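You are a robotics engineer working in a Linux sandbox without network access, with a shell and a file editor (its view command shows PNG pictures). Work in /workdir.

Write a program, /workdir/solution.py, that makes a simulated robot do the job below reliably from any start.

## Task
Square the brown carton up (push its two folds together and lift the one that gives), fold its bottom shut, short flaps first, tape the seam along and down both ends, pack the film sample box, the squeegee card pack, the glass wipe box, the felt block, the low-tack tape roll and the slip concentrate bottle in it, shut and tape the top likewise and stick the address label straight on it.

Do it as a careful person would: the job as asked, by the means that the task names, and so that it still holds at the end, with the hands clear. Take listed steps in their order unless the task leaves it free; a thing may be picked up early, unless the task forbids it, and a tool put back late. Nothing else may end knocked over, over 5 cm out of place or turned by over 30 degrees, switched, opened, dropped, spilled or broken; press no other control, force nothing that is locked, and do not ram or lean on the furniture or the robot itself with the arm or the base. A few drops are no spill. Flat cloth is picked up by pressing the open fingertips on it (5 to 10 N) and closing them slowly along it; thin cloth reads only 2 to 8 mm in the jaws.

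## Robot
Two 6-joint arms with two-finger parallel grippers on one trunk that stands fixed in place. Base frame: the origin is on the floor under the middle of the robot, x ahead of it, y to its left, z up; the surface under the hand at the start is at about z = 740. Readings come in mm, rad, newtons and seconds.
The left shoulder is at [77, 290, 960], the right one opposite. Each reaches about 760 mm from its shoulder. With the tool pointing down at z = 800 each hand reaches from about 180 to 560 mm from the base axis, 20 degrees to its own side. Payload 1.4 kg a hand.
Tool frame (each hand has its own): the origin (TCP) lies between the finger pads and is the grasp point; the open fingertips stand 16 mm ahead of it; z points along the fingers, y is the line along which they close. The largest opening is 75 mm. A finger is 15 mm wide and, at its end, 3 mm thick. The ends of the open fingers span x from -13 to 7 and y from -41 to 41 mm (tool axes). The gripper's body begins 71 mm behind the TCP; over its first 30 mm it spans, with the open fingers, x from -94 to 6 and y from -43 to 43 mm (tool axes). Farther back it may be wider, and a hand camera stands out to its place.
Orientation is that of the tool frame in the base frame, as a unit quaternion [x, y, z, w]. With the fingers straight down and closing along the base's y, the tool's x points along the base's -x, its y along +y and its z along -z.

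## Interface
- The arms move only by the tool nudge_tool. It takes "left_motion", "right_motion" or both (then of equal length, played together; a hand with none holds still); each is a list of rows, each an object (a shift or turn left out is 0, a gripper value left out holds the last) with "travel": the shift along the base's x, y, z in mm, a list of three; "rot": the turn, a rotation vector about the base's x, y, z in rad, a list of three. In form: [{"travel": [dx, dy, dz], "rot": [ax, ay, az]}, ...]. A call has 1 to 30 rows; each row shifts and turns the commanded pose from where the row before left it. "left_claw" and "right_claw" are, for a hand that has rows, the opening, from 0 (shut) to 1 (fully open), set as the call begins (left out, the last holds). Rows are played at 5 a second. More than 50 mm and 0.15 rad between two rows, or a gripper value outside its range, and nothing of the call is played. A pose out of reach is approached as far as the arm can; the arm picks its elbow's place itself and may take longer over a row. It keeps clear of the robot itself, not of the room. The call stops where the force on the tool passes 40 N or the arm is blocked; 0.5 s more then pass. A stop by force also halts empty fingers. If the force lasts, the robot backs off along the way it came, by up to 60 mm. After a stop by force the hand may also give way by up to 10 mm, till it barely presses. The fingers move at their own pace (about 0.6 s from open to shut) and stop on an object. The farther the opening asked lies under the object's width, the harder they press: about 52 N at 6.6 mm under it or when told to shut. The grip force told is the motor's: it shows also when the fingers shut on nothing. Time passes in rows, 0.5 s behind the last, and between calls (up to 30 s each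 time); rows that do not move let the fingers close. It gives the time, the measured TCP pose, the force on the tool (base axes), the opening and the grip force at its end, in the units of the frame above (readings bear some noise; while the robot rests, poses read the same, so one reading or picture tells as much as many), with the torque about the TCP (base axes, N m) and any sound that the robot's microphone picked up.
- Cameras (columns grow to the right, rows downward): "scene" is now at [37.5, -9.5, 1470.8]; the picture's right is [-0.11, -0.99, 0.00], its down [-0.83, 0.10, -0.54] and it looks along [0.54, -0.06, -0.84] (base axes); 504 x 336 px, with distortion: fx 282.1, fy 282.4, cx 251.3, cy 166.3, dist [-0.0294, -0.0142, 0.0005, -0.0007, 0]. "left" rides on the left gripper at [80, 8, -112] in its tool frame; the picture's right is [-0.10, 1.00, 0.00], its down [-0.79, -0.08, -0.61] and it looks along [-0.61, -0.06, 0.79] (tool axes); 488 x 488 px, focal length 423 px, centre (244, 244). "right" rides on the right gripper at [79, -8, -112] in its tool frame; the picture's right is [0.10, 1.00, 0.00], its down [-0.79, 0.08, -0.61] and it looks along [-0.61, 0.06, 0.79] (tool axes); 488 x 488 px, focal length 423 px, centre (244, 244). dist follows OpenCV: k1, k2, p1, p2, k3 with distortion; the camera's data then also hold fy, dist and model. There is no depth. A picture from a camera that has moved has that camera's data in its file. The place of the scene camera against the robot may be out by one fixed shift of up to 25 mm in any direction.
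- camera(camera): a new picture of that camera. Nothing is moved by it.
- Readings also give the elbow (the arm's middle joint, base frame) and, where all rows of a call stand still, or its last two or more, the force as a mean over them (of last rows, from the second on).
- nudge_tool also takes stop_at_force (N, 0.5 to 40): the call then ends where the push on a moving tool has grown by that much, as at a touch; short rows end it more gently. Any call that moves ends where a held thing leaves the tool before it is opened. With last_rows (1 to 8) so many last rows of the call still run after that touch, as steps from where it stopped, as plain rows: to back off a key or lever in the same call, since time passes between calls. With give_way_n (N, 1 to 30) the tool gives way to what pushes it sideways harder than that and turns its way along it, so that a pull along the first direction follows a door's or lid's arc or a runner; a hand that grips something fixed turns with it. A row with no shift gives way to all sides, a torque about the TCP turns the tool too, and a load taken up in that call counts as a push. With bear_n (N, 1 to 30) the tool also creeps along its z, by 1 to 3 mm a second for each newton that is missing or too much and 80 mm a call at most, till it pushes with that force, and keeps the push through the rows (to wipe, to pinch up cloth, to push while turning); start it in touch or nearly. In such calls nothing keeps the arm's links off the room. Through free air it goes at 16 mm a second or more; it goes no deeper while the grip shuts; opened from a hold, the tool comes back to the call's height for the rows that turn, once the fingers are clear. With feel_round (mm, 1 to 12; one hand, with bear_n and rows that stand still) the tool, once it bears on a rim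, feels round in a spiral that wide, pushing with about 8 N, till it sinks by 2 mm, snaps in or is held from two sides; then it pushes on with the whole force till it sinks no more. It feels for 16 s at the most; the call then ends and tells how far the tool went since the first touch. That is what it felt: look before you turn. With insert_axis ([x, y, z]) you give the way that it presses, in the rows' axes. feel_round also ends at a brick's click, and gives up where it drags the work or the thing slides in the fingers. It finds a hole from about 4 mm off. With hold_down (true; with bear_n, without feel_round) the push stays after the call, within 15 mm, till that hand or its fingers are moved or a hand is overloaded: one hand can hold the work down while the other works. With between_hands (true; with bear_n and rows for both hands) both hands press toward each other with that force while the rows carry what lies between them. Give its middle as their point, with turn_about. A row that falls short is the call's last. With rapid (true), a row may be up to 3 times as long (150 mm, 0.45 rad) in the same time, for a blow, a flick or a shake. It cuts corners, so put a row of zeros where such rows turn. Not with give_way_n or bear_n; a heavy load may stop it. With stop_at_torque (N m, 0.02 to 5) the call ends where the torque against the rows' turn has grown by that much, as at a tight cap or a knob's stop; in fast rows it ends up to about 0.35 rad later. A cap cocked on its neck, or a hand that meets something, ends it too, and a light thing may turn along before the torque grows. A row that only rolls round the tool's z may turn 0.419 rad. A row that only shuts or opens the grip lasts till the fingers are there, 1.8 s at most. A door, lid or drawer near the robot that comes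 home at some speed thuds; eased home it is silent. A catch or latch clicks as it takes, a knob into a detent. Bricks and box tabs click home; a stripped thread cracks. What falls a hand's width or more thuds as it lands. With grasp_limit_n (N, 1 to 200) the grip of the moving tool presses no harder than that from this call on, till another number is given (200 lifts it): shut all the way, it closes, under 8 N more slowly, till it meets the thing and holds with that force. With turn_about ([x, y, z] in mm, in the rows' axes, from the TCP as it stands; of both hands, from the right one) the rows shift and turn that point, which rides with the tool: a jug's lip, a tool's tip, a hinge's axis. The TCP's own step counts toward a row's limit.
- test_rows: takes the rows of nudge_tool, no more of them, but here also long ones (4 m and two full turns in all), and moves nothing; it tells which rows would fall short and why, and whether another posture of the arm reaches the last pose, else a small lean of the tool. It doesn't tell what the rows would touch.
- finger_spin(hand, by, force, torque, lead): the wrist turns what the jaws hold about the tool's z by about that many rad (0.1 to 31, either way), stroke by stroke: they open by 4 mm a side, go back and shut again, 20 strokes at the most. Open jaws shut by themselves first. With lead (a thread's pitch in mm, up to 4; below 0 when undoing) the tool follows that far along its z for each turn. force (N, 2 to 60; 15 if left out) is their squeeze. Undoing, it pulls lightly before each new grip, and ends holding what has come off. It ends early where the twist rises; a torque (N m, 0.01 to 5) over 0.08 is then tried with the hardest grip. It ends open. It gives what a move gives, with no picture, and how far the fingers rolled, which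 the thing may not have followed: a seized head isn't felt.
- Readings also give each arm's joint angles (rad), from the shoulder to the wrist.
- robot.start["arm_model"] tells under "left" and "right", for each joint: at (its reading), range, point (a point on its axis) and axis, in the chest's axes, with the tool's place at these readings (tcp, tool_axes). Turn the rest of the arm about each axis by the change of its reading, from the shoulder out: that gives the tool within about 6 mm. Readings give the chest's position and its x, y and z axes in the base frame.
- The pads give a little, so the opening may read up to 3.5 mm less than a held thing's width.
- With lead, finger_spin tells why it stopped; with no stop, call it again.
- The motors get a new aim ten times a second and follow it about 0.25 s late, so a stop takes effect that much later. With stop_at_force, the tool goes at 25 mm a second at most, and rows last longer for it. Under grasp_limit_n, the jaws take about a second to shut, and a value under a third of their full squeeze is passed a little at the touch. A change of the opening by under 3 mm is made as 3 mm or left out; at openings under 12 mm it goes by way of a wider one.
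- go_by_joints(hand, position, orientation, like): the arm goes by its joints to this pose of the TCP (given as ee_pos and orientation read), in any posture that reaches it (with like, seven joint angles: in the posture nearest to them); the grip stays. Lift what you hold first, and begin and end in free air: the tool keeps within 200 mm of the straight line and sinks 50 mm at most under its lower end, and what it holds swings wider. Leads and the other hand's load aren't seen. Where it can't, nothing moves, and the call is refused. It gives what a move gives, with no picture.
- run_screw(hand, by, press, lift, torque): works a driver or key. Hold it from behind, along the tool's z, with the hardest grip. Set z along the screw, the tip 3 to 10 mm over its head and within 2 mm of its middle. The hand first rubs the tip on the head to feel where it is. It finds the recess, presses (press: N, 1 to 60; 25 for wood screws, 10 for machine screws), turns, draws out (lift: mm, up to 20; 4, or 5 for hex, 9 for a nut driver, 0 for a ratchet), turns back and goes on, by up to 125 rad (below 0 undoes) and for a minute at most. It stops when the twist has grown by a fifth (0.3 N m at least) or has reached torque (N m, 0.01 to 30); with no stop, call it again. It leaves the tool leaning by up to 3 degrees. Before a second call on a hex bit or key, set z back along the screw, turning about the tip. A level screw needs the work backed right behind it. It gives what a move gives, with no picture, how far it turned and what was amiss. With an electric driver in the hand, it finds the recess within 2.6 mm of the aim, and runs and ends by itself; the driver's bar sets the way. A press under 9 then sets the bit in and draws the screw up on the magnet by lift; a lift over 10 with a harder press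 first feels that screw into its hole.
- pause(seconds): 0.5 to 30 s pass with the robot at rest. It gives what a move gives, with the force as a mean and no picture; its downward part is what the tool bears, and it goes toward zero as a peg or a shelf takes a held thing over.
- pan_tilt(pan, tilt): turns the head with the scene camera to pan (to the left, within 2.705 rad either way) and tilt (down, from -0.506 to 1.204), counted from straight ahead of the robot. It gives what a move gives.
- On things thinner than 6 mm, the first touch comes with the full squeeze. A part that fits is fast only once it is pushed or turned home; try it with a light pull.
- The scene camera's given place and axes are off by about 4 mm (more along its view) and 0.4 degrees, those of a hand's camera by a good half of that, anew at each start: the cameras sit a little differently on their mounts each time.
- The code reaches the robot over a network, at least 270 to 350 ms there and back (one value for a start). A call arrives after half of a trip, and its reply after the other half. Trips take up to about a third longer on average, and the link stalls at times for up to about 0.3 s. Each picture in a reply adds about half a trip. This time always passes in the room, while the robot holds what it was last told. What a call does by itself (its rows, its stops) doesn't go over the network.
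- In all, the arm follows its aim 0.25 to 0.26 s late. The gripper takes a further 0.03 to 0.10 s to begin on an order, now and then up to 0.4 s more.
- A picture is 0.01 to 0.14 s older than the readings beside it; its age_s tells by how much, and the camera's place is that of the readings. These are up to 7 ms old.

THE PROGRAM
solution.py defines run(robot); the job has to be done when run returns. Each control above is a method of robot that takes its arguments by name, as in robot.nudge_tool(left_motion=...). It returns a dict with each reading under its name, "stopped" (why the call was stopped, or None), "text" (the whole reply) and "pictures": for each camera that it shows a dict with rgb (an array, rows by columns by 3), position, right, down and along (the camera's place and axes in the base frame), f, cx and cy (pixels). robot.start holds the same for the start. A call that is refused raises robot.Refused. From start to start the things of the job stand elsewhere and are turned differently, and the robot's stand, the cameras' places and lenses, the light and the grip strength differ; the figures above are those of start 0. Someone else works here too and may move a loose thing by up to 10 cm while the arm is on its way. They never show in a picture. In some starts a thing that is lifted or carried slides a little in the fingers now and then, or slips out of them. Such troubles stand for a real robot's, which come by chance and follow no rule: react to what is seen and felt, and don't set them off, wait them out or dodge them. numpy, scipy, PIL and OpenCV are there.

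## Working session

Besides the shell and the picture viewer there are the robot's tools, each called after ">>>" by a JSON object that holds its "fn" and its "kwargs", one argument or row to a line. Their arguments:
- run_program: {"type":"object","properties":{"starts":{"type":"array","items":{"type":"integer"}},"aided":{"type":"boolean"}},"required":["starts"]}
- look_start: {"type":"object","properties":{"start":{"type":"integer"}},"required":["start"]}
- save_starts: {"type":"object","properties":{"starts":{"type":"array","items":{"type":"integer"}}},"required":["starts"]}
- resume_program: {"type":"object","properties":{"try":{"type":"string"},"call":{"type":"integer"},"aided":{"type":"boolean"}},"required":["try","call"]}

Start 0 reads:
time_s: 0.0
left_ee_pos: [302.9, 140.2, 974.3]
left_orientation: [0.002, 1.0, 0.0, 0.001]
left_contact_force: [0.3, 0.0, -0.4]
left_ft_torque: [0.0, -0.01, -0.02]
left_width: 75.1
left_grasp_force: 0.0
left_joint angles: [0.51, 0.215, 0.0, 1.611, 1.316, 1.571, 0.506]
left_elbow: [126.0, 263.0, 1217.9]
right_ee_pos: [310.5, -134.7, 979.0]
right_orientation: [-0.003, 1.0, 0.003, 0.014]
right_contact_force: [0.8, -0.2, 0.7]
right_ft_torque: [0.07, -0.01, 0.02]
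right_width: 75.1
right_grasp_force: 0.1
right_joint angles: [0.515, 0.225, 0.0, 1.574, 1.316, 1.578, 0.511]
right_elbow: [128.9, -261.3, 1217.1]
chest position: [-0.2, -0.2, 960.1]
chest axes: [[1.0, 0.0004, 0.0], [-0.0004, 1.0, 0.0], [0.0, 0.0, 1.0]]
head pan, tilt: [-0.113, 0.998]
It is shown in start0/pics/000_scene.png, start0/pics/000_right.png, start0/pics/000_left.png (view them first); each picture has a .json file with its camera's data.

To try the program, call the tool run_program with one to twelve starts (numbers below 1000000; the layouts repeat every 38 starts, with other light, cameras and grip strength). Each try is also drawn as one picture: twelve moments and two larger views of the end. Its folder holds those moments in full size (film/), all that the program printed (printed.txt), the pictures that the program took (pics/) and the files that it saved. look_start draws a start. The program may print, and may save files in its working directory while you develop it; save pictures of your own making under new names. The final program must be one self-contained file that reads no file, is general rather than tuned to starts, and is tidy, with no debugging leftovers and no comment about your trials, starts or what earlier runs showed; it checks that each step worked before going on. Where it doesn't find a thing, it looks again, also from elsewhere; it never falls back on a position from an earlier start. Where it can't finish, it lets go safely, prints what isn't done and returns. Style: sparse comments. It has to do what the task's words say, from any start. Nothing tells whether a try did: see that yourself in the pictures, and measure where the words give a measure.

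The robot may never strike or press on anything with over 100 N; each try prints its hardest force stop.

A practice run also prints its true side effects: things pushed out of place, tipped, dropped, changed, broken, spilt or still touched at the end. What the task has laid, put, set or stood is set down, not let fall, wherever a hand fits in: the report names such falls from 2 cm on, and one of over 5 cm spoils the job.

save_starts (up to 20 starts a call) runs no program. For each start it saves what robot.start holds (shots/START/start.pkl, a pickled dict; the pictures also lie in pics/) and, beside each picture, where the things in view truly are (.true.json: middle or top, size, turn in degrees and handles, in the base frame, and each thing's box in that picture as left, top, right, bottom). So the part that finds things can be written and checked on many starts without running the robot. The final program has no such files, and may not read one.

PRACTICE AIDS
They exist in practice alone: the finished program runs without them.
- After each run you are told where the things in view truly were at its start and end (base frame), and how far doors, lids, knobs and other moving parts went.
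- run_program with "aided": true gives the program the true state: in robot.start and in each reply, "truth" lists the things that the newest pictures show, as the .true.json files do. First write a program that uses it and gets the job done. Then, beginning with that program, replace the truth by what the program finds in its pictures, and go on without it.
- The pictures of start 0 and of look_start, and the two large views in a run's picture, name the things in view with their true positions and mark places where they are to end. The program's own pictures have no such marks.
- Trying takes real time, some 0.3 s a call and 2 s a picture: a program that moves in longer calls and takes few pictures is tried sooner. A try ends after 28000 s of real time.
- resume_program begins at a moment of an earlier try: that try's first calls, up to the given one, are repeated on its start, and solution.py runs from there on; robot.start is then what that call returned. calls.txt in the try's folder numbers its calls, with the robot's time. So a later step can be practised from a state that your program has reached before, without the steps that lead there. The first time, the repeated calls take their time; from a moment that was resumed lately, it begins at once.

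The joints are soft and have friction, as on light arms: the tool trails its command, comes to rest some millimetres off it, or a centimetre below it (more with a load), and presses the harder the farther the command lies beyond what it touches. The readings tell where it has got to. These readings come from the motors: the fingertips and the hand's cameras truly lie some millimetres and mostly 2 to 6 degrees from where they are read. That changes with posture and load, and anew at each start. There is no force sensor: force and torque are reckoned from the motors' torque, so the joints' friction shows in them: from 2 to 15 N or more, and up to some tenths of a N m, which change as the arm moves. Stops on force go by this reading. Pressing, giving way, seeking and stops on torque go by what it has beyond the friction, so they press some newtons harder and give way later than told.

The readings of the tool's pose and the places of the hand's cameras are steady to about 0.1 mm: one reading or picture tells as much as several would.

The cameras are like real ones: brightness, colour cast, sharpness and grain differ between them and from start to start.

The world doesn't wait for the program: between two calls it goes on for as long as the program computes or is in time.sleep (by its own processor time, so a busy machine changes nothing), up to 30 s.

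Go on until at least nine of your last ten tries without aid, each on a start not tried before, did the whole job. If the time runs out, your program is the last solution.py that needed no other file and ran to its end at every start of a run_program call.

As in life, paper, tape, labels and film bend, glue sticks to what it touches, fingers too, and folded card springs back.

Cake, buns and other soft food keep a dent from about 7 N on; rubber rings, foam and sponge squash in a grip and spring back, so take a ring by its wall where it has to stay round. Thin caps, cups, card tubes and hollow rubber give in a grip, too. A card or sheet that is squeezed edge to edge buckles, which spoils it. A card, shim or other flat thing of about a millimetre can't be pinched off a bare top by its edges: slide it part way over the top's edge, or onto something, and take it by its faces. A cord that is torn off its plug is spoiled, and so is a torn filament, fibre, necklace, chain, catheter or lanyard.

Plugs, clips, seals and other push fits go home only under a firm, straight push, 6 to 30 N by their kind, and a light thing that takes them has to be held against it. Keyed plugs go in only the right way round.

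```bash
cd /workdir; ls -laR . | head -50; nproc; free -g; python3 -c "import numpy, scipy, cv2, PIL, sys; print(sys.version, numpy.__version__, scipy.__version__, cv2.__version__, PIL.__version__)"; pip list 2>/dev/null
```

```text
.:
total 16
drwxr-xr-x  4 agent agent 4096 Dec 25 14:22 .
drwxr-xr-x 22 root  root  4096 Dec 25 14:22 ..
drwxr-xr-x  2 agent agent 4096 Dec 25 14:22 pics
drwxr-xr-x  3 agent agent 4096 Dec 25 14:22 start0

./pics:
total 8
drwxr-xr-x 2 agent agent 4096 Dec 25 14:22 .
drwxr-xr-x 4 agent agent 4096 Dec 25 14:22 ..

./start0:
total 12
drwxr-xr-x 3 agent agent 4096 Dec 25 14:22 .
drwxr-xr-x 4 agent agent 4096 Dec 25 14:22 ..
drwxr-xr-x 2 agent agent 4096 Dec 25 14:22 pics

./start0/pics:
total 864
drwxr-xr-x 2 agent agent   4096 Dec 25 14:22 .
drwxr-xr-x 3 agent agent   4096 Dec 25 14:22 ..
-rw-r--r-- 1 agent agent    194 Jan  1  1970 000_left.json
-rw-r--r-- 1 agent agent 302307 Jan  1  1970 000_left.png
-rw-r--r-- 1 agent agent    195 Jan  1  1970 000_right.json
-rw-r--r-- 1 agent agent 293351 Jan  1  1970 000_right.png
-rw-r--r-- 1 agent agent    273 Jan  1  1970 000_scene.json
-rw-r--r-- 1 agent agent 263870 Jan  1  1970 000_scene.png
2
               total        used        free      shared  buff/cache   available
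Mem:               3           0           3           0           0           3
Swap:              0           0           0
3.13.15 (main, Aug  5 2026, 12:25:43) [GCC 15.3.0] 2.3.5 1.16.1 4.12.0 12.3.0
```

View /workdir/start0/pics/000_scene.png

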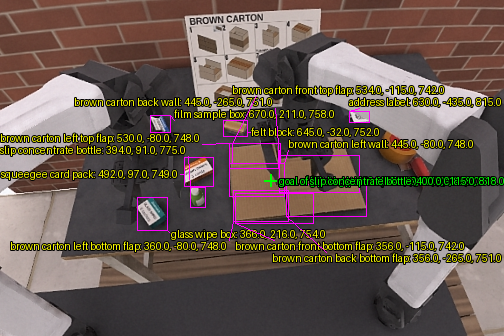

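View /workdir/start0/pics/000_right.png

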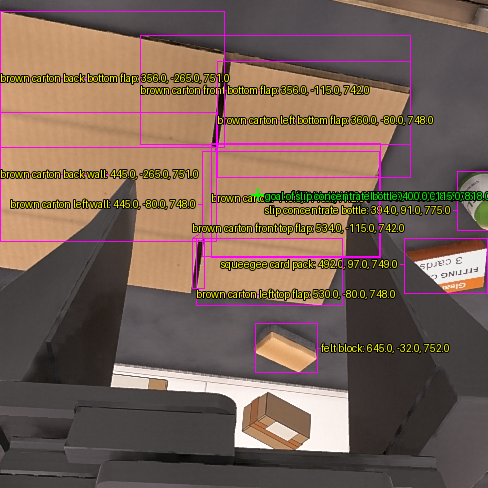

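View /workdir/start0/pics/000_left.png

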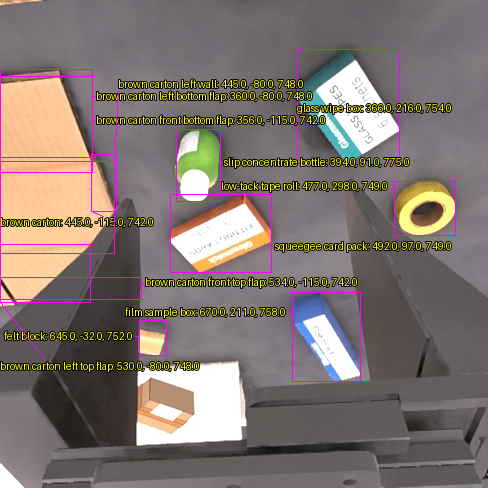

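>>> {"fn": "save_starts", "kwargs": {
  "starts": [0,1,2,3,4,5,6,7,8,9,10,11,12,13,14,15,16,17,18,19]
}}

```text
shots/0: start.pkl, pics/000_scene.true.json, pics/000_right.true.json, pics/000_left.true.json
shots/1: start.pkl, pics/000_scene.true.json, pics/000_right.true.json, pics/000_left.true.json
shots/2: start.pkl, pics/000_scene.true.json, pics/000_right.true.json, pics/000_left.true.json
shots/3: start.pkl, pics/000_scene.true.json, pics/000_right.true.json, pics/000_left.true.json
shots/4: start.pkl, pics/000_scene.true.json, pics/000_right.true.json, pics/000_left.true.json
shots/5: start.pkl, pics/000_scene.true.json, pics/000_right.true.json, pics/000_left.true.json
shots/6: start.pkl, pics/000_scene.true.json, pics/000_right.true.json, pics/000_left.true.json
shots/7: start.pkl, pics/000_scene.true.json, pics/000_right.true.json, pics/000_left.true.json
shots/8: start.pkl, pics/000_scene.true.json, pics/000_right.true.json, pics/000_left.true.json
shots/9: start.pkl, pics/000_scene.true.json, pics/000_right.true.json, pics/000_left.true.json
shots/10: start.pkl, pics/000_scene.true.json, pics/000_right.true.json, pics/000_left.true.json
shots/11: start.pkl, pics/000_scene.true.json, pics/000_right.true.json, pics/000_left.true.json
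shots/12: start.pkl, pics/000_scene.true.json, pics/000_right.true.json, pics/000_left.true.json
shots/13: start.pkl, pics/000_scene.true.json, pics/000_right.true.json, pics/000_left.true.json
shots/14: start.pkl, pics/000_scene.true.json, pics/000_right.true.json, pics/000_left.true.json
shots/15: start.pkl, pics/000_scene.true.json, pics/000_right.true.json, pics/000_left.true.json
shots/16: start.pkl, pics/000_scene.true.json, pics/000_right.true.json, pics/000_left.true.json
shots/17: start.pkl, pics/000_scene.true.json, pics/000_right.true.json, pics/000_left.true.json
shots/18: start.pkl, pics/000_scene.true.json, pics/000_right.true.json, pics/000_left.true.json
shots/19: start.pkl, pics/000_scene.true.json, pics/000_right.true.json, pics/000_left.true.json
```

```bash
cd /workdir; cat start0/pics/*.json; ls -R shots | head -30
```

```text
{"position": [223.9, 148.7, 1086.4], "right": [0.1011, 0.9948, -0.0], "down": [0.7857, -0.0798, 0.6135], "along": [0.6103, -0.0621, -0.7897], "f": 422.8, "cx": 244.0, "cy": 244.0, "age_s": 0.12}{"position": [229.1, -143.4, 1089.0], "right": [-0.1015, 0.9949, 0.004], "down": [0.7695, 0.076, 0.6342], "along": [0.6306, 0.0675, -0.7732], "f": 422.8, "cx": 244.0, "cy": 244.0, "age_s": 0.111}{"position": [37.5, -9.5, 1470.8], "right": [-0.113, -0.9936, 0.0], "down": [-0.8349, 0.095, -0.5422], "along": [0.5387, -0.0613, -0.8403], "f": 282.1, "cx": 251.3, "cy": 166.3, "fy": 282.4, "dist": [-0.0294, -0.0142, 0.0005, -0.0007, 0], "model": "radial", "age_s": 0.126}shots:
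0
1
10
11
12
13
14
15
16
17
18
19
2
3
4
5
6
7
8
9

shots/0:
pics
start.pkl

shots/0/pics:
000_left.json
000_left.png
000_left.true.json
```

>>> {"fn": "save_starts", "kwargs": {
  "starts": [20,21,22,23,24,25,26,27,28,29,30,31,32,33,34,35,36,37]
}}

```text
shots/20: start.pkl, pics/000_scene.true.json, pics/000_right.true.json, pics/000_left.true.json
shots/21: start.pkl, pics/000_scene.true.json, pics/000_right.true.json, pics/000_left.true.json
shots/22: start.pkl, pics/000_scene.true.json, pics/000_right.true.json, pics/000_left.true.json
shots/23: start.pkl, pics/000_scene.true.json, pics/000_right.true.json, pics/000_left.true.json
shots/24: start.pkl, pics/000_scene.true.json, pics/000_right.true.json, pics/000_left.true.json
shots/25: start.pkl, pics/000_scene.true.json, pics/000_right.true.json, pics/000_left.true.json
shots/26: start.pkl, pics/000_scene.true.json, pics/000_right.true.json, pics/000_left.true.json
shots/27: start.pkl, pics/000_scene.true.json, pics/000_right.true.json, pics/000_left.true.json
shots/28: start.pkl, pics/000_scene.true.json, pics/000_right.true.json, pics/000_left.true.json
shots/29: start.pkl, pics/000_scene.true.json, pics/000_right.true.json, pics/000_left.true.json
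shots/30: start.pkl, pics/000_scene.true.json, pics/000_right.true.json, pics/000_left.true.json
shots/31: start.pkl, pics/000_scene.true.json, pics/000_right.true.json, pics/000_left.true.json
shots/32: start.pkl, pics/000_scene.true.json, pics/000_right.true.json, pics/000_left.true.json
shots/33: start.pkl, pics/000_scene.true.json, pics/000_right.true.json, pics/000_left.true.json
shots/34: start.pkl, pics/000_scene.true.json, pics/000_right.true.json, pics/000_left.true.json
shots/35: start.pkl, pics/000_scene.true.json, pics/000_right.true.json, pics/000_left.true.json
shots/36: start.pkl, pics/000_scene.true.json, pics/000_right.true.json, pics/000_left.true.json
shots/37: start.pkl, pics/000_scene.true.json, pics/000_right.true.json, pics/000_left.true.json
```

```bash
cd /workdir; python3 -c "
import json,pickle
for c in ['scene','right','left']:
    d=json.load(open(f'shots/0/pics/000_{c}.true.json'))
    print(c,type(d))
    if isinstance(d,dict):
        for k,v in d.items():
            if isinstance(v,list):
                print(k)
                for x in v: print('   ',x)
            else: print(k,v)
    else:
        for x in d: print('   ',x)
s=pickle.load(open('shots/0/start.pkl','rb'))
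for k,v in s.items():
    if k=='pictures':
        for c,p in v.items(): print(c,{a:(b if a!='rgb' else b.shape) for a,b in p.items()})
    else: print(k,':',v)
"
```

```text
scene <class 'dict'>
time_s 0.0
things
    {'name': 'brown carton', 'centre': [445.0, -115.0, 742.0], 'size': [220.0, 101.0, 4.0], 'yaw': -90.0, 'tilt': 0, 'foot_top_z': [740.0, 743.0]}
    {'name': 'film sample box', 'centre': [670.0, 211.0, 758.0], 'size': [140.0, 36.0, 36.0], 'yaw': -158.0, 'tilt': 0, 'foot_top_z': [740.0, 776.0], 'box': [150, 115, 170, 132]}
    {'name': 'brown carton inside', 'top': [400.0, -115.0, 818.0], 'size': [208.0, 138.0], 'yaw': -90.0}
    {'name': 'squeegee card pack', 'centre': [492.0, 97.0, 749.0], 'size': [88.0, 54.0, 18.0], 'yaw': -65.0, 'tilt': 0, 'foot_top_z': [740.0, 758.0], 'box': [184, 157, 213, 186]}
    {'name': 'glass wipe box', 'centre': [366.0, 216.0, 754.0], 'size': [70.0, 48.0, 28.0], 'yaw': -145.0, 'tilt': 0, 'foot_top_z': [740.0, 768.0], 'box': [137, 197, 167, 230]}
    {'name': 'felt block', 'centre': [645.0, -32.0, 752.0], 'size': [70.0, 36.0, 24.0], 'yaw': -114.0, 'tilt': 0, 'foot_top_z': [740.0, 764.0], 'box': [223, 120, 247, 136]}
    {'name': 'low-tack tape roll', 'centre': [477.0, 298.0, 749.0], 'size': [52.0, 52.0, 19.0], 'yaw': -98.0, 'tilt': 0, 'foot_top_z': [740.0, 759.0]}
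    {'name': 'slip concentrate bottle', 'centre': [394.0, 91.0, 775.0], 'size': [34.0, 34.0, 71.0], 'yaw': 23.0, 'tilt': 0, 'foot_top_z': [740.0, 811.0], 'box': [190, 187, 205, 207]}
    {'name': 'address label', 'centre': [630.0, -435.0, 815.0], 'size': [76.0, 114.0, 0.0], 'yaw': -90.0, 'tilt': 0, 'foot_top_z': [814.0, 816.0], 'box': [349, 111, 369, 122]}
    {'name': 'brown carton front bottom flap', 'centre': [356.0, -115.0, 742.0], 'handles': [[326.0, -79.0, 742.0]], 'moves': 'turns', 'axis': [0.0, 1.0, 0.0], 'pivot': [394.0, -115.0, 742.0], 'now': 0.0, 'shut_open': [90.0, 0.0], 'box': [235, 193, 313, 223]}
    {'name': 'brown carton left bottom flap', 'centre': [360.0, -80.0, 748.0], 'handles': [[330.0, -104.0, 749.0]], 'moves': 'turns', 'axis': [0.0, -1.0, 0.03], 'pivot': [398.0, -80.0, 748.0], 'now': 0.0, 'shut_open': [90.0, 0.0], 'box': [233, 190, 288, 221]}
    {'name': 'brown carton back bottom flap', 'centre': [356.0, -265.0, 751.0], 'handles': [[327.0, -300.0, 751.0]], 'moves': 'turns', 'axis': [0.0, -1.0, 0.0], 'pivot': [394.0, -265.0, 751.0], 'now': 0.0, 'shut_open': [90.0, 0.0], 'box': [286, 184, 366, 216]}
    {'name': 'brown carton left wall', 'centre': [445.0, -80.0, 748.0], 'moves': 'turns', 'axis': [-1.0, 0.0, 0.0], 'pivot': [445.0, -155.0, 749.0], 'now': 2.0, 'shut_open': [90.0, 0.0], 'box': [229, 163, 284, 196]}
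    {'name': 'brown carton back wall', 'centre': [445.0, -265.0, 751.0], 'moves': 'turns', 'axis': [-1.0, 0.0, 0.0], 'pivot': [445.0, -375.0, 749.0], 'now': 178.0, 'shut_open': [90.0, 0.0], 'box': [279, 155, 359, 192]}
    {'name': 'brown carton left top flap', 'centre': [530.0, -80.0, 748.0], 'handles': [[560.0, -80.0, 748.0]], 'moves': 'turns', 'axis': [0.0, 1.0, -0.03], 'pivot': [492.0, -80.0, 748.0], 'now': 0.0, 'shut_open': [90.0, 0.0], 'box': [229, 143, 278, 168]}
    {'name': 'brown carton front top flap', 'centre': [534.0, -115.0, 742.0], 'handles': [[564.0, -115.0, 742.0]], 'moves': 'turns', 'axis': [0.0, -1.0, 0.0], 'pivot': [496.0, -115.0, 742.0], 'now': 0.0, 'shut_open': [90.0, 0.0], 'box': [232, 143, 280, 163]}
right <class 'dict'>
time_s 0.0
things
    {'name': 'brown carton', 'centre': [445.0, -115.0, 742.0], 'size': [220.0, 101.0, 4.0], 'yaw': -90.0, 'tilt': 0, 'foot_top_z': [740.0, 743.0], 'box': [211, 143, 380, 257]}
    {'name': 'film sample box', 'centre': [670.0, 211.0, 758.0], 'size': [140.0, 36.0, 36.0], 'yaw': -158.0, 'tilt': 0, 'foot_top_z': [740.0, 776.0]}
    {'name': 'brown carton inside', 'top': [400.0, -115.0, 818.0], 'size': [208.0, 138.0], 'yaw': -90.0}
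    {'name': 'squeegee card pack', 'centre': [492.0, 97.0, 749.0], 'size': [88.0, 54.0, 18.0], 'yaw': -65.0, 'tilt': 0, 'foot_top_z': [740.0, 758.0], 'box': [404, 238, 487, 293]}
    {'name': 'glass wipe box', 'centre': [366.0, 216.0, 754.0], 'size': [70.0, 48.0, 28.0], 'yaw': -145.0, 'tilt': 0, 'foot_top_z': [740.0, 768.0]}
    {'name': 'felt block', 'centre': [645.0, -32.0, 752.0], 'size': [70.0, 36.0, 24.0], 'yaw': -114.0, 'tilt': 0, 'foot_top_z': [740.0, 764.0], 'box': [255, 323, 317, 372]}
    {'name': 'low-tack tape roll', 'centre': [477.0, 298.0, 749.0], 'size': [52.0, 52.0, 19.0], 'yaw': -98.0, 'tilt': 0, 'foot_top_z': [740.0, 759.0]}
    {'name': 'slip concentrate bottle', 'centre': [394.0, 91.0, 775.0], 'size': [34.0, 34.0, 71.0], 'yaw': 23.0, 'tilt': 0, 'foot_top_z': [740.0, 811.0], 'box': [457, 171, 488, 230]}
    {'name': 'address label', 'centre': [630.0, -435.0, 815.0], 'size': [76.0, 114.0, 0.0], 'yaw': -90.0, 'tilt': 0, 'foot_top_z': [814.0, 816.0]}
    {'name': 'brown carton front bottom flap', 'centre': [356.0, -115.0, 742.0], 'handles': [[326.0, -79.0, 742.0]], 'moves': 'turns', 'axis': [0.0, 1.0, 0.0], 'pivot': [394.0, -115.0, 742.0], 'now': 0.0, 'shut_open': [90.0, 0.0], 'box': [140, 35, 410, 144]}
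    {'name': 'brown carton left bottom flap', 'centre': [360.0, -80.0, 748.0], 'handles': [[330.0, -104.0, 749.0]], 'moves': 'turns', 'axis': [0.0, -1.0, 0.03], 'pivot': [398.0, -80.0, 748.0], 'now': 0.0, 'shut_open': [90.0, 0.0], 'box': [217, 61, 410, 177]}
    {'name': 'brown carton back bottom flap', 'centre': [356.0, -265.0, 751.0], 'handles': [[327.0, -300.0, 751.0]], 'moves': 'turns', 'axis': [0.0, -1.0, 0.0], 'pivot': [394.0, -265.0, 751.0], 'now': 0.0, 'shut_open': [90.0, 0.0], 'box': [0, 11, 224, 147]}
    {'name': 'brown carton left wall', 'centre': [445.0, -80.0, 748.0], 'moves': 'turns', 'axis': [-1.0, 0.0, 0.0], 'pivot': [445.0, -155.0, 749.0], 'now': 2.0, 'shut_open': [90.0, 0.0], 'box': [202, 151, 379, 256]}
    {'name': 'brown carton back wall', 'centre': [445.0, -265.0, 751.0], 'moves': 'turns', 'axis': [-1.0, 0.0, 0.0], 'pivot': [445.0, -375.0, 749.0], 'now': 178.0, 'shut_open': [90.0, 0.0], 'box': [0, 112, 216, 241]}
    {'name': 'brown carton left top flap', 'centre': [530.0, -80.0, 748.0], 'handles': [[560.0, -80.0, 748.0]], 'moves': 'turns', 'axis': [0.0, 1.0, -0.03], 'pivot': [492.0, -80.0, 748.0], 'now': 0.0, 'shut_open': [90.0, 0.0], 'box': [196, 238, 342, 305]}
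    {'name': 'brown carton front top flap', 'centre': [534.0, -115.0, 742.0], 'handles': [[564.0, -115.0, 742.0]], 'moves': 'turns', 'axis': [0.0, -1.0, 0.0], 'pivot': [496.0, -115.0, 742.0], 'now': 0.0, 'shut_open': [90.0, 0.0], 'box': [192, 238, 204, 288]}
left <class 'dict'>
time_s 0.0
things
    {'name': 'brown carton', 'centre': [445.0, -115.0, 742.0], 'size': [220.0, 101.0, 4.0], 'yaw': -90.0, 'tilt': 0, 'foot_top_z': [740.0, 743.0], 'box': [91, 154, 116, 211]}
    {'name': 'film sample box', 'centre': [670.0, 211.0, 758.0], 'size': [140.0, 36.0, 36.0], 'yaw': -158.0, 'tilt': 0, 'foot_top_z': [740.0, 776.0], 'box': [292, 292, 360, 381]}
    {'name': 'brown carton inside', 'top': [400.0, -115.0, 818.0], 'size': [208.0, 138.0], 'yaw': -90.0}
    {'name': 'squeegee card pack', 'centre': [492.0, 97.0, 749.0], 'size': [88.0, 54.0, 18.0], 'yaw': -65.0, 'tilt': 0, 'foot_top_z': [740.0, 758.0], 'box': [170, 194, 271, 272]}
    {'name': 'glass wipe box', 'centre': [366.0, 216.0, 754.0], 'size': [70.0, 48.0, 28.0], 'yaw': -145.0, 'tilt': 0, 'foot_top_z': [740.0, 768.0], 'box': [297, 49, 399, 163]}
    {'name': 'felt block', 'centre': [645.0, -32.0, 752.0], 'size': [70.0, 36.0, 24.0], 'yaw': -114.0, 'tilt': 0, 'foot_top_z': [740.0, 764.0], 'box': [139, 320, 166, 355]}
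    {'name': 'low-tack tape roll', 'centre': [477.0, 298.0, 749.0], 'size': [52.0, 52.0, 19.0], 'yaw': -98.0, 'tilt': 0, 'foot_top_z': [740.0, 759.0], 'box': [394, 181, 455, 235]}
    {'name': 'slip concentrate bottle', 'centre': [394.0, 91.0, 775.0], 'size': [34.0, 34.0, 71.0], 'yaw': 23.0, 'tilt': 0, 'foot_top_z': [740.0, 811.0], 'box': [176, 129, 220, 201]}
    {'name': 'address label', 'centre': [630.0, -435.0, 815.0], 'size': [76.0, 114.0, 0.0], 'yaw': -90.0, 'tilt': 0, 'foot_top_z': [814.0, 816.0]}
    {'name': 'brown carton front bottom flap', 'centre': [356.0, -115.0, 742.0], 'handles': [[326.0, -79.0, 742.0]], 'moves': 'turns', 'axis': [0.0, 1.0, 0.0], 'pivot': [394.0, -115.0, 742.0], 'now': 0.0, 'shut_open': [90.0, 0.0], 'box': [0, 69, 92, 157]}
    {'name': 'brown carton left bottom flap', 'centre': [360.0, -80.0, 748.0], 'handles': [[330.0, -104.0, 749.0]], 'moves': 'turns', 'axis': [0.0, -1.0, 0.03], 'pivot': [398.0, -80.0, 748.0], 'now': 0.0, 'shut_open': [90.0, 0.0], 'box': [0, 76, 92, 172]}
    {'name': 'brown carton back bottom flap', 'centre': [356.0, -265.0, 751.0], 'handles': [[327.0, -300.0, 751.0]], 'moves': 'turns', 'axis': [0.0, -1.0, 0.0], 'pivot': [394.0, -265.0, 751.0], 'now': 0.0, 'shut_open': [90.0, 0.0]}
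    {'name': 'brown carton left wall', 'centre': [445.0, -80.0, 748.0], 'moves': 'turns', 'axis': [-1.0, 0.0, 0.0], 'pivot': [445.0, -155.0, 749.0], 'now': 2.0, 'shut_open': [90.0, 0.0], 'box': [0, 161, 114, 253]}
    {'name': 'brown carton back wall', 'centre': [445.0, -265.0, 751.0], 'moves': 'turns', 'axis': [-1.0, 0.0, 0.0], 'pivot': [445.0, -375.0, 749.0], 'now': 178.0, 'shut_open': [90.0, 0.0]}
    {'name': 'brown carton left top flap', 'centre': [530.0, -80.0, 748.0], 'handles': [[560.0, -80.0, 748.0]], 'moves': 'turns', 'axis': [0.0, 1.0, -0.03], 'pivot': [492.0, -80.0, 748.0], 'now': 0.0, 'shut_open': [90.0, 0.0], 'box': [0, 244, 90, 302]}
    {'name': 'brown carton front top flap', 'centre': [534.0, -115.0, 742.0], 'handles': [[564.0, -115.0, 742.0]], 'moves': 'turns', 'axis': [0.0, -1.0, 0.0], 'pivot': [496.0, -115.0, 742.0], 'now': 0.0, 'shut_open': [90.0, 0.0], 'box': [0, 277, 141, 299]}
stopped : None
text : time_s: 0.0
left_ee_pos: [302.9, 140.2, 974.3]
left_orientation: [0.002, 1.0, 0.0, 0.001]
left_contact_force: [0.3, 0.0, -0.4]
left_ft_torque: [0.0, -0.01, -0.02]
left_width: 75.1
left_grasp_force: 0.0
left_joint angles: [0.51, 0.215, 0.0, 1.611, 1.316, 1.571, 0.506]
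left_elbow: [126.0, 263.0, 1217.9]
right_ee_pos: [310.5, -134.7, 979.0]
right_orientation: [-0.003, 1.0, 0.003, 0.014]
right_contact_force: [0.8, -0.2, 0.7]
right_ft_torque: [0.07, -0.01, 0.02]
right_width: 75.1
right_grasp_force: 0.1
right_joint angles: [0.515, 0.225, 0.0, 1.574, 1.316, 1.578, 0.511]
right_elbow: [128.9, -261.3, 1217.1]
chest position: [-0.2, -0.2, 960.1]
chest axes: [[1.0, 0.0004, 0.0], [-0.0004, 1.0, 0.0], [0.0, 0.0, 1.0]]
head pan, tilt: [-0.113, 0.998]
time_s : 0.0
left_ee_pos : [302.9, 140.2, 974.3]
left_orientation : [0.002, 1.0, 0.0, 0.001]
left_contact_force : [0.3, 0.0, -0.4]
left_ft_torque : [0.0, -0.01, -0.02]
left_width : 75.1
left_grasp_force : 0.0
left_joint angles : [0.51, 0.215, 0.0, 1.611, 1.316, 1.571, 0.506]
left_elbow : [126.0, 263.0, 1217.9]
right_ee_pos : [310.5, -134.7, 979.0]
right_orientation : [-0.003, 1.0, 0.003, 0.014]
right_contact_force : [0.8, -0.2, 0.7]
right_ft_torque : [0.07, -0.01, 0.02]
right_width : 75.1
right_grasp_force : 0.1
right_joint angles : [0.515, 0.225, 0.0, 1.574, 1.316, 1.578, 0.511]
right_elbow : [128.9, -261.3, 1217.1]
chest position : [-0.2, -0.2, 960.1]
chest axes : [[1.0, 0.0004, 0.0], [-0.0004, 1.0, 0.0], [0.0, 0.0, 1.0]]
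head pan, tilt : [-0.113, 0.998]
scene {'position': array([  37.5,   -9.5, 1470.8]), 'right': array([-0.113 , -0.9936,  0.    ]), 'down': array([-0.8349,  0.095 , -0.5422]), 'along': array([ 0.5387, -0.0613, -0.8403]), 'f': 282.1, 'cx': 251.3, 'cy': 166.3, 'fy': 282.4, 'dist': array([-0.0294, -0.0142,  0.0005, -0.0007,  0.    ]), 'model': 'radial', 'age_s': 0.126, 'rgb': (336, 504, 3)}
right {'position': array([ 229.1, -143.4, 1089. ]), 'right': array([-0.1015,  0.9949,  0.004 ]), 'down': array([0.7695, 0.076 , 0.6342]), 'along': array([ 0.6306,  0.0675, -0.7732]), 'f': 422.8, 'cx': 244.0, 'cy': 244.0, 'age_s': 0.111, 'rgb': (488, 488, 3)}
left {'position': array([ 223.9,  148.7, 1086.4]), 'right': array([ 0.1011,  0.9948, -0.    ]), 'down': array([ 0.7857, -0.0798,  0.6135]), 'along': array([ 0.6103, -0.0621, -0.7897]), 'f': 422.8, 'cx': 244.0, 'cy': 244.0, 'age_s': 0.12, 'rgb': (488, 488, 3)}
arm_model : {'left': {'at': [0.50894, 0.2138, 0.0, 1.61042, 1.31615, 1.57149, 0.50562], 'range': [[-2.58309, 3.01942], [-1.53589, 2.05949], [0.0, 0.0], [0.03491, 3.05433], [-1.53589, 1.53589], [0.03491, 3.10669], [-2.05949, 2.05949]], 'point': [[60.0, 300.0, -40.9], [77.5, 290.2, 0.0], [77.5, 290.2, 0.0], [126.4, 262.9, 258.0], [346.6, 140.1, 254.6], [381.2, 120.8, 180.7], [346.8, 140.0, 145.3]], 'axis': [[0.0, 0.0, -1.0], [0.4872, 0.8733, 0.0], [0.0, 0.0, 0.0], [0.4872, 0.8733, 0.0], [0.4872, 0.8733, 0.0], [0.8733, -0.4872, 0.0011], [-0.0013, 0.0, 1.0]], 'slides': [False, False, False, False, False, False, False], 'tcp': [302.9, 140.2, 14.3], 'tool_axes': [[-1.0, 0.0033, -0.0013], [0.0033, 1.0, 0.0], [0.0013, 0.0, -1.0]]}, 'right': {'at': [0.51505, 0.22497, 0.0, 1.57376, 1.31563, 1.5783, 0.51086], 'range': [[-2.58309, 3.01942], [-1.53589, 2.05949], [0.0, 0.0], [0.03491, 3.05433],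 [-1.53589, 1.53589], [0.03491, 3.10669], [-2.05949, 2.05949]], 'point': [[60.0, -300.0, -40.9], [77.4, -290.1, 0.0], [77.4, -290.1, 0.0], [128.6, -261.1, 257.4], [348.1, -136.9, 260.5], [384.3, -116.4, 187.6], [350.9, -135.6, 151.2]], 'axis': [[0.0, 0.0, 1.0], [-0.4926, 0.8702, 0.0], [0.0, 0.0, 0.0], [-0.4926, 0.8702, 0.0], [-0.4926, 0.8702, 0.0], [-0.8699, -0.4925, -0.0273], [0.0274, 0.007, -0.9996]], 'slides': [False, False, False, False, False, False, False], 'tcp': [310.5, -134.9, 19.0], 'tool_axes': [[-0.9996, -0.004, -0.0274], [-0.0042, 1.0, 0.0068], [0.0274, 0.007, -0.9996]]}}
```

```bash
cd /workdir; mkdir -p v tools; cat > tools/up.py <<'E'
import sys
from PIL import Image
# up.py out scale file [crop l t r b]
im=Image.open(sys.argv[3]).convert('RGB'); s=float(sys.argv[2])
if len(sys.argv)>4: im=im.crop(tuple(int(a) for a in sys.argv[4:8]))
im.resize((int(im.width*s),int(im.height*s)),Image.BICUBIC).save(sys.argv[1])
E
python3 tools/up.py v/a.png 3 shots/0/pics/000_scene.png
python3 - <<'E'
from PIL import Image
W=Image.new('RGB',(504*3,336*4))
for i in range(12):
    W.paste(Image.open(f'/workdir/shots/{i+1}/pics/000_scene.png'),((i%3)*504,(i//3)*336))
W.save('/workdir/v/b.png')
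E
```

```text
(no output)
```

View /workdir/v/a.png

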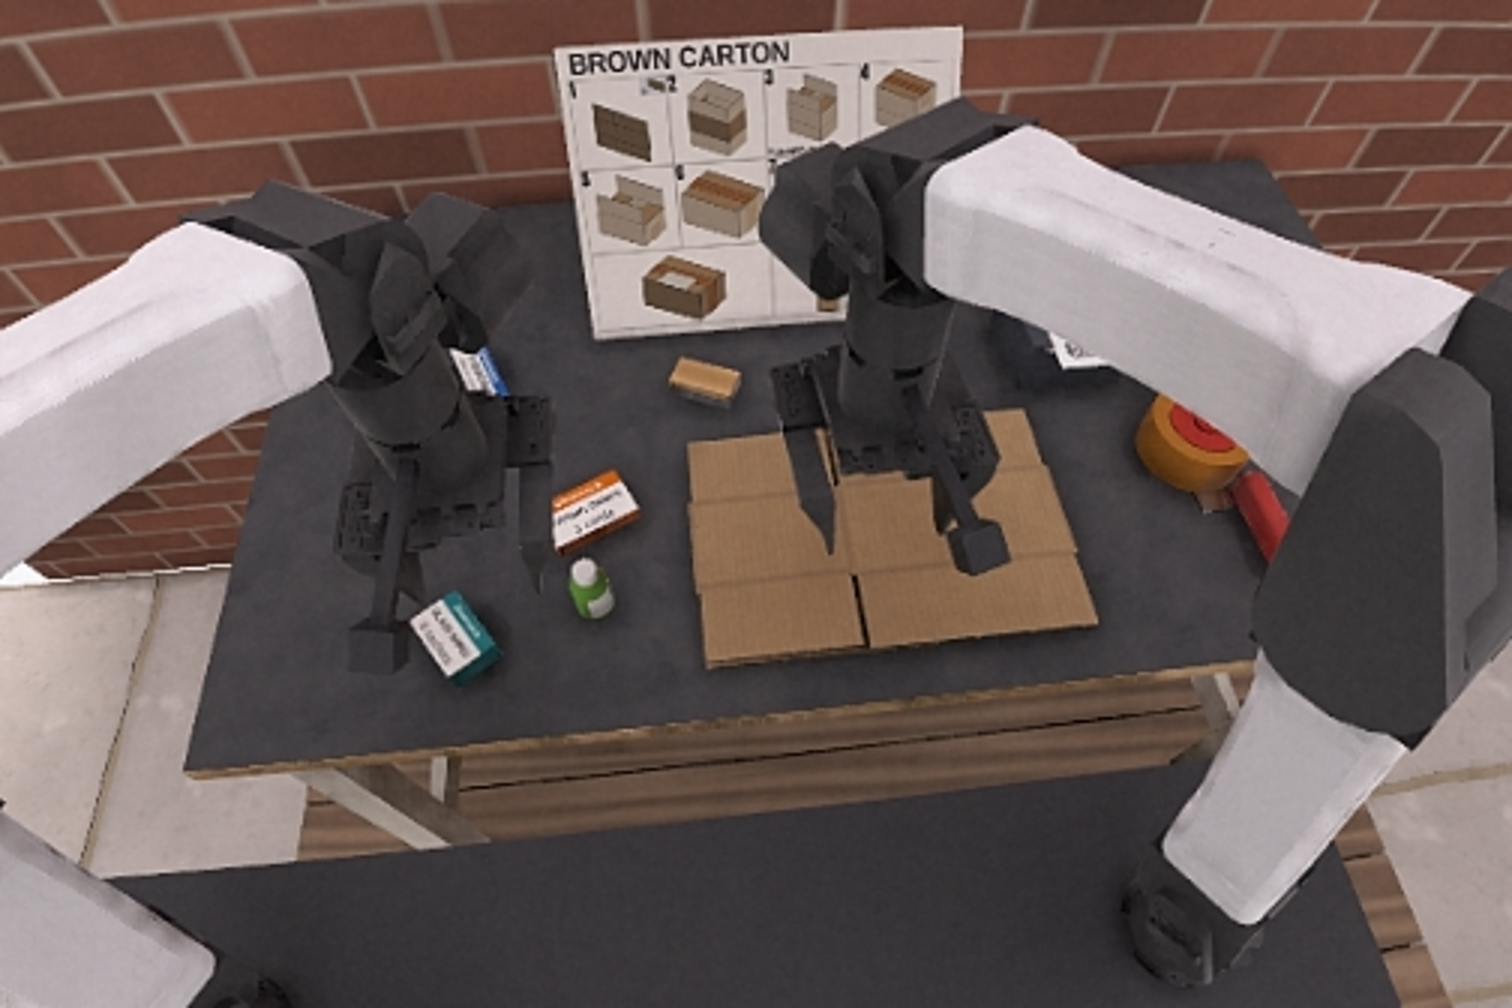

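View /workdir/v/b.png

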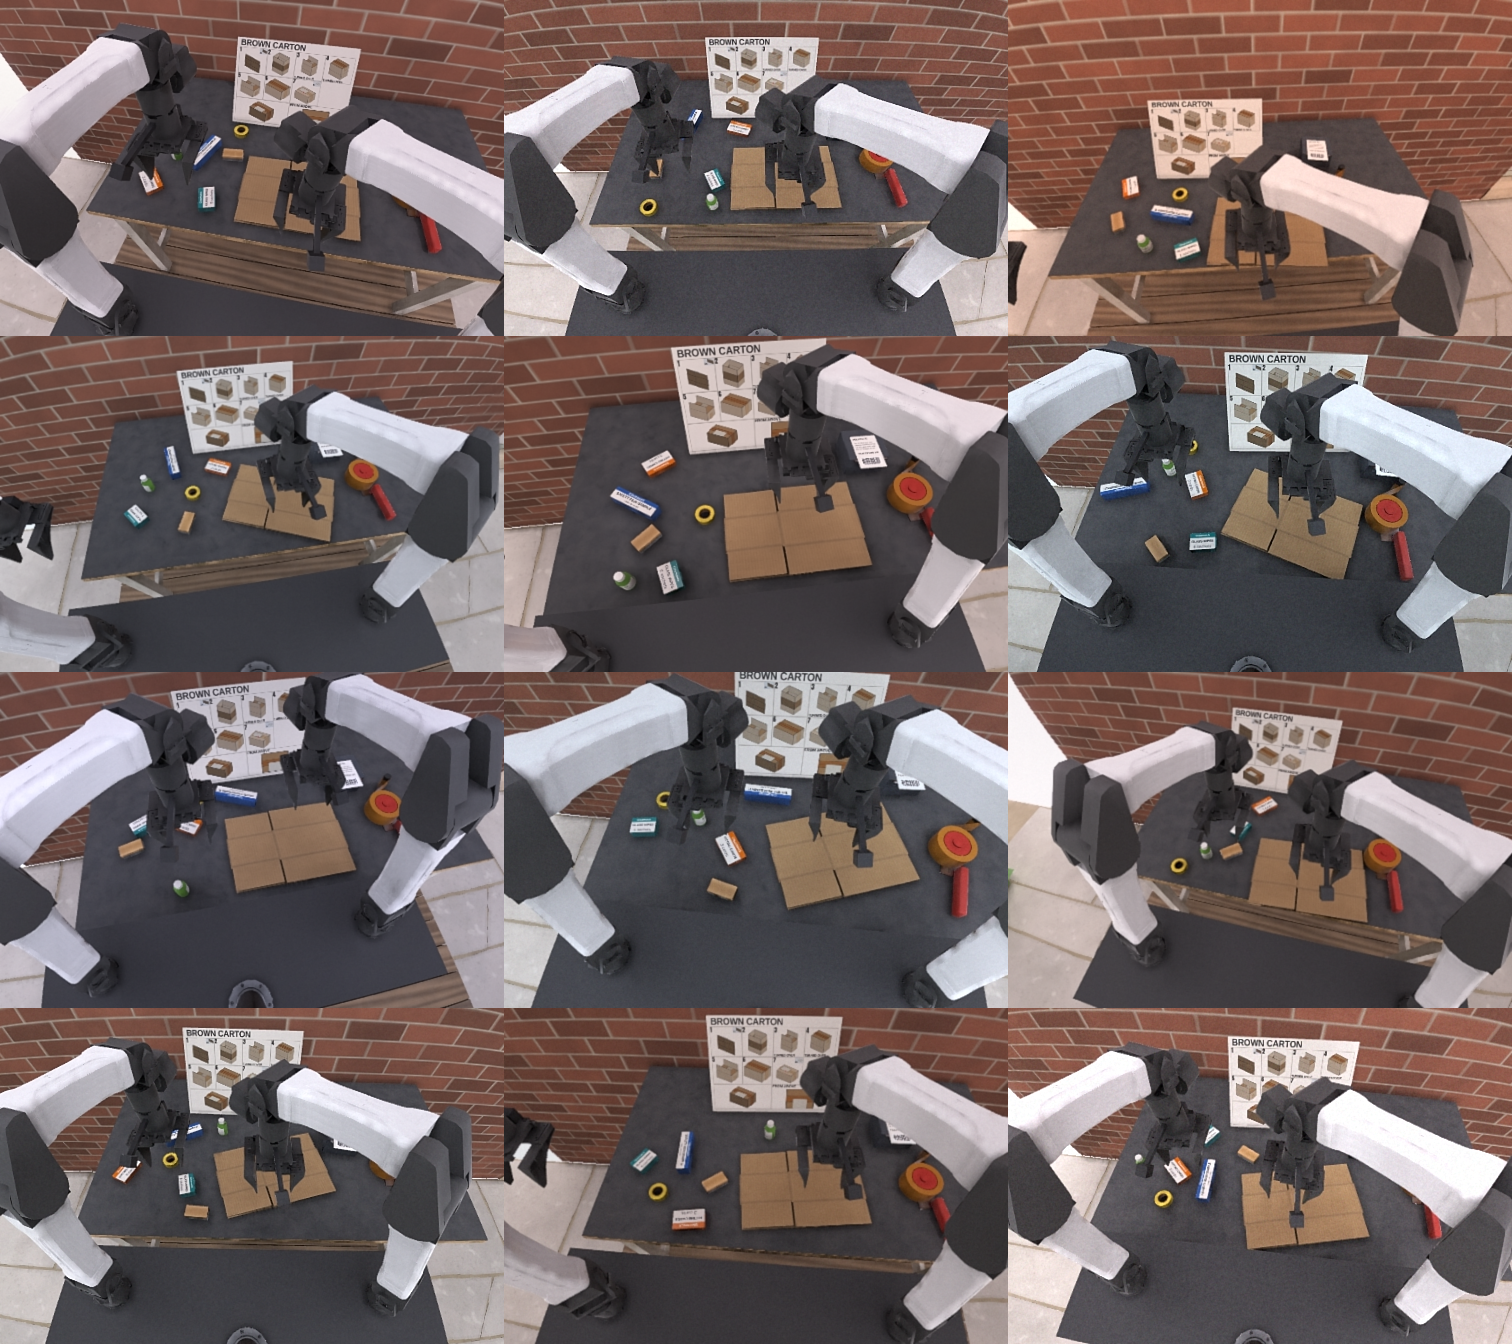

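```bash
cd /workdir; python3 - <<'E'
import json,pickle,numpy as np
names=set()
for s in range(38):
    T={}
    for c in ['scene','right','left']:
        for t in json.load(open(f'shots/{s}/pics/000_{c}.true.json'))['things']:
            T[t['name']]=t; names.add(t['name'])
    st=pickle.load(open(f'shots/{s}/start.pkl','rb'))
    c=T['brown carton']; l=T.get('address label'); g=[v for k,v in T.items() if 'gun' in k or 'dispens' in k]
    print(s,c['centre'],c['size'],c['yaw'],'lab',l and (l['centre'],l['yaw']),'in',T['brown carton inside']['top'],T['brown carton inside']['yaw'],[(x['name'],x.get('centre'),x.get('yaw')) for x in g],'L',np.round(st['left_ee_pos']),'R',np.round(st['right_ee_pos']), st['chest position'][2])
print(names)
E
```

```text
0 [445.0, -115.0, 742.0] [220.0, 101.0, 4.0] -90.0 lab ([630.0, -435.0, 815.0], -90.0) in [400.0, -115.0, 818.0] -90.0 [] L [303. 140. 974.] R [ 310. -135.  979.] 960.1
1 [495.0, 35.0, 742.0] [220.0, 101.0, 4.0] -90.0 lab None in [450.0, 35.0, 818.0] -90.0 [] L [ 309.  246. 1032.] R [268. -38. 975.] 959.8
2 [445.0, -15.0, 742.0] [220.0, 101.0, 4.0] -90.0 lab None in [400.0, -15.0, 818.0] -90.0 [] L [330. 219. 974.] R [264. -71. 974.] 959.9Traceback (most recent call last):
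  File "<stdin>", line 9, in <module>
KeyError: 'brown carton'
```

```bash
cd /workdir; python3 - <<'E'
import json,pickle,numpy as np
for s in range(38):
    T={}
    for c in ['scene','right','left']:
        for t in json.load(open(f'shots/{s}/pics/000_{c}.true.json'))['things']:
            T[t['name']]=t
    o=[]
    for n in ['film sample box','squeegee card pack','glass wipe box','felt block','low-tack tape roll','slip concentrate bottle']:
        t=T.get(n)
        o.append('--' if not t else '%d,%d/%d %s'%(t['centre'][0],t['centre'][1],t['yaw'], 'x'.join(str(int(a)) for a in t['size']) if s<3 else ''))
    print(s,' | '.join(o))
E
```

```text
0 670,211/-158 140x36x36 | 492,97/-65 88x54x18 | 366,216/-145 70x48x28 | 645,-32/-114 70x36x24 | 477,298/-98 52x52x19 | 394,91/23 34x34x71
1 597,294/-22 140x36x36 | 457,437/-140 88x54x18 | 420,238/15 70x48x28 | 608,197/95 70x36x24 | 727,193/43 52x52x19 | 573,390/152 34x34x71
2 679,264/-15 140x36x36 | 663,71/-108 88x54x18 | 422,150/-153 70x48x28 | 472,364/2 70x36x24 | 325,359/-56 52x52x19 | 334,150/8 34x34x71
3 553,242/75  | 699,427/20  | 424,176/-72  | 541,425/23  | 647,230/164  | 445,307/-88 
4 682,218/11  | 639,43/-116  | 459,336/40  | 412,164/161  | 530,143/161  | 583,304/172 
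5 461,288/-123  | 600,233/119  | 242,185/-163  | 354,253/131  | 409,97/161  | 243,292/-102 
6 420,435/107  | 454,217/-155  | 263,162/-83  | 235,289/-136  | 604,267/-85  | 501,311/-6 
7 547,-60/67  | 472,118/-122  | 488,256/115  | 412,291/-76  | 578,72/-121  | 252,143/88 
8 557,32/88  | 367,118/-147  | 407,377/-82  | 247,121/76  | 508,342/143  | 451,223/7 
9 627,327/-156  | 662,149/-43  | 522,210/159  | 424,220/-53  | 331,378/177  | 397,301/-20 
10 600,257/-63  | 448,430/-24  | 390,210/-166  | 297,166/86  | 490,285/111  | 629,112/172 
11 509,253/-175  | 288,200/98  | 468,378/-30  | 410,144/-54  | 366,309/70  | 607,-12/176 
12 384,212/1  | 412,319/-133  | 565,246/-33  | 503,91/63  | 306,337/20  | 415,436/-40 
13 476,229/13  | 590,26/-2  | 387,476/11  | 286,188/-119  | 388,324/74  | 557,121/156 
14 457,219/-28  | 382,101/79  | 278,104/-86  | 234,199/-89  | 316,255/70  | 536,46/-33 
15 599,401/-113  | 481,327/11  | 629,127/49  | 365,252/155  | 314,398/112  | 697,279/-142 
16 720,128/99  | 642,306/59  | 584,156/-64  | 614,62/5  | 456,207/44  | 510,68/109 
17 692,448/-117  | 555,503/-82  | 690,182/139  | 393,371/108  | 530,313/-69  | 521,408/70 
18 458,237/-14  | 603,163/40  | 275,177/-76  | 290,344/151  | 476,384/-163  | 584,266/-125 
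19 585,459/104  | 579,298/-76  | 489,331/7  | 430,250/-161  | 392,468/13  | 383,324/80 
20 451,215/-140  | 572,-13/-180  | 336,232/-4  | 269,100/-35  | 486,324/-150  | 400,123/-12 
21 598,140/-120  | 452,136/-89  | 261,34/126  | 456,44/-171  | 261,155/1  | 419,270/-59 
22 627,58/6  | 572,213/7  | 663,-108/-106  | 665,152/67  | 411,200/-113  | 557,289/52 
23 587,285/112  | 589,17/-62  | 575,173/180  | 374,363/-144  | 271,461/54  | 468,440/-132 
24 356,380/-74  | 575,98/63  | 498,228/-49  | 523,361/67  | -- | 339,242/16 
25 717,-64/71  | 640,364/20  | 462,290/132  | 409,450/10  | 361,310/-100  | 717,282/-126 
26 583,383/-112  | 482,295/-105  | 583,186/66  | 320,235/-168  | 408,455/124  | 318,347/167 
27 667,-156/-82  | 535,194/-171  | 365,360/-178  | 388,182/146  | 686,46/58  | 658,147/112 
28 555,241/126  | 390,261/15  | 523,7/151  | 279,264/-40  | 308,367/-3  | --
29 642,235/-166  | 521,125/-112  | 623,-14/-143  | 622,130/-9  | 357,361/176  | 435,162/127 
30 680,161/86  | 448,340/97  | 494,111/159  | 356,194/102  | 591,319/51  | 355,92/-163 
31 555,381/157  | 395,152/-9  | 409,289/180  | 233,428/148  | 289,234/3  | 540,297/134 
32 605,255/52  | 635,101/-69  | -- | 465,250/147  | 339,259/-157  | 277,340/97 
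33 601,225/12  | 500,352/-73  | 348,262/-102  | 325,382/98  | 623,368/-46  | 418,342/56 
34 630,263/-154  | 525,151/10  | 701,103/-76  | 361,239/-78  | 394,121/160  | 612,125/-8 
35 594,-68/101  | 254,248/-88  | 428,387/-130  | 578,338/133  | 389,185/4  | 290,144/-101 
36 647,355/48  | 452,498/-167  | 652,49/52  | 634,173/45  | 338,387/123  | 537,343/-60 
37 518,99/15  | 639,230/61  | 326,260/-162  | 286,91/51  | 448,305/93  | 390,120/106 
```

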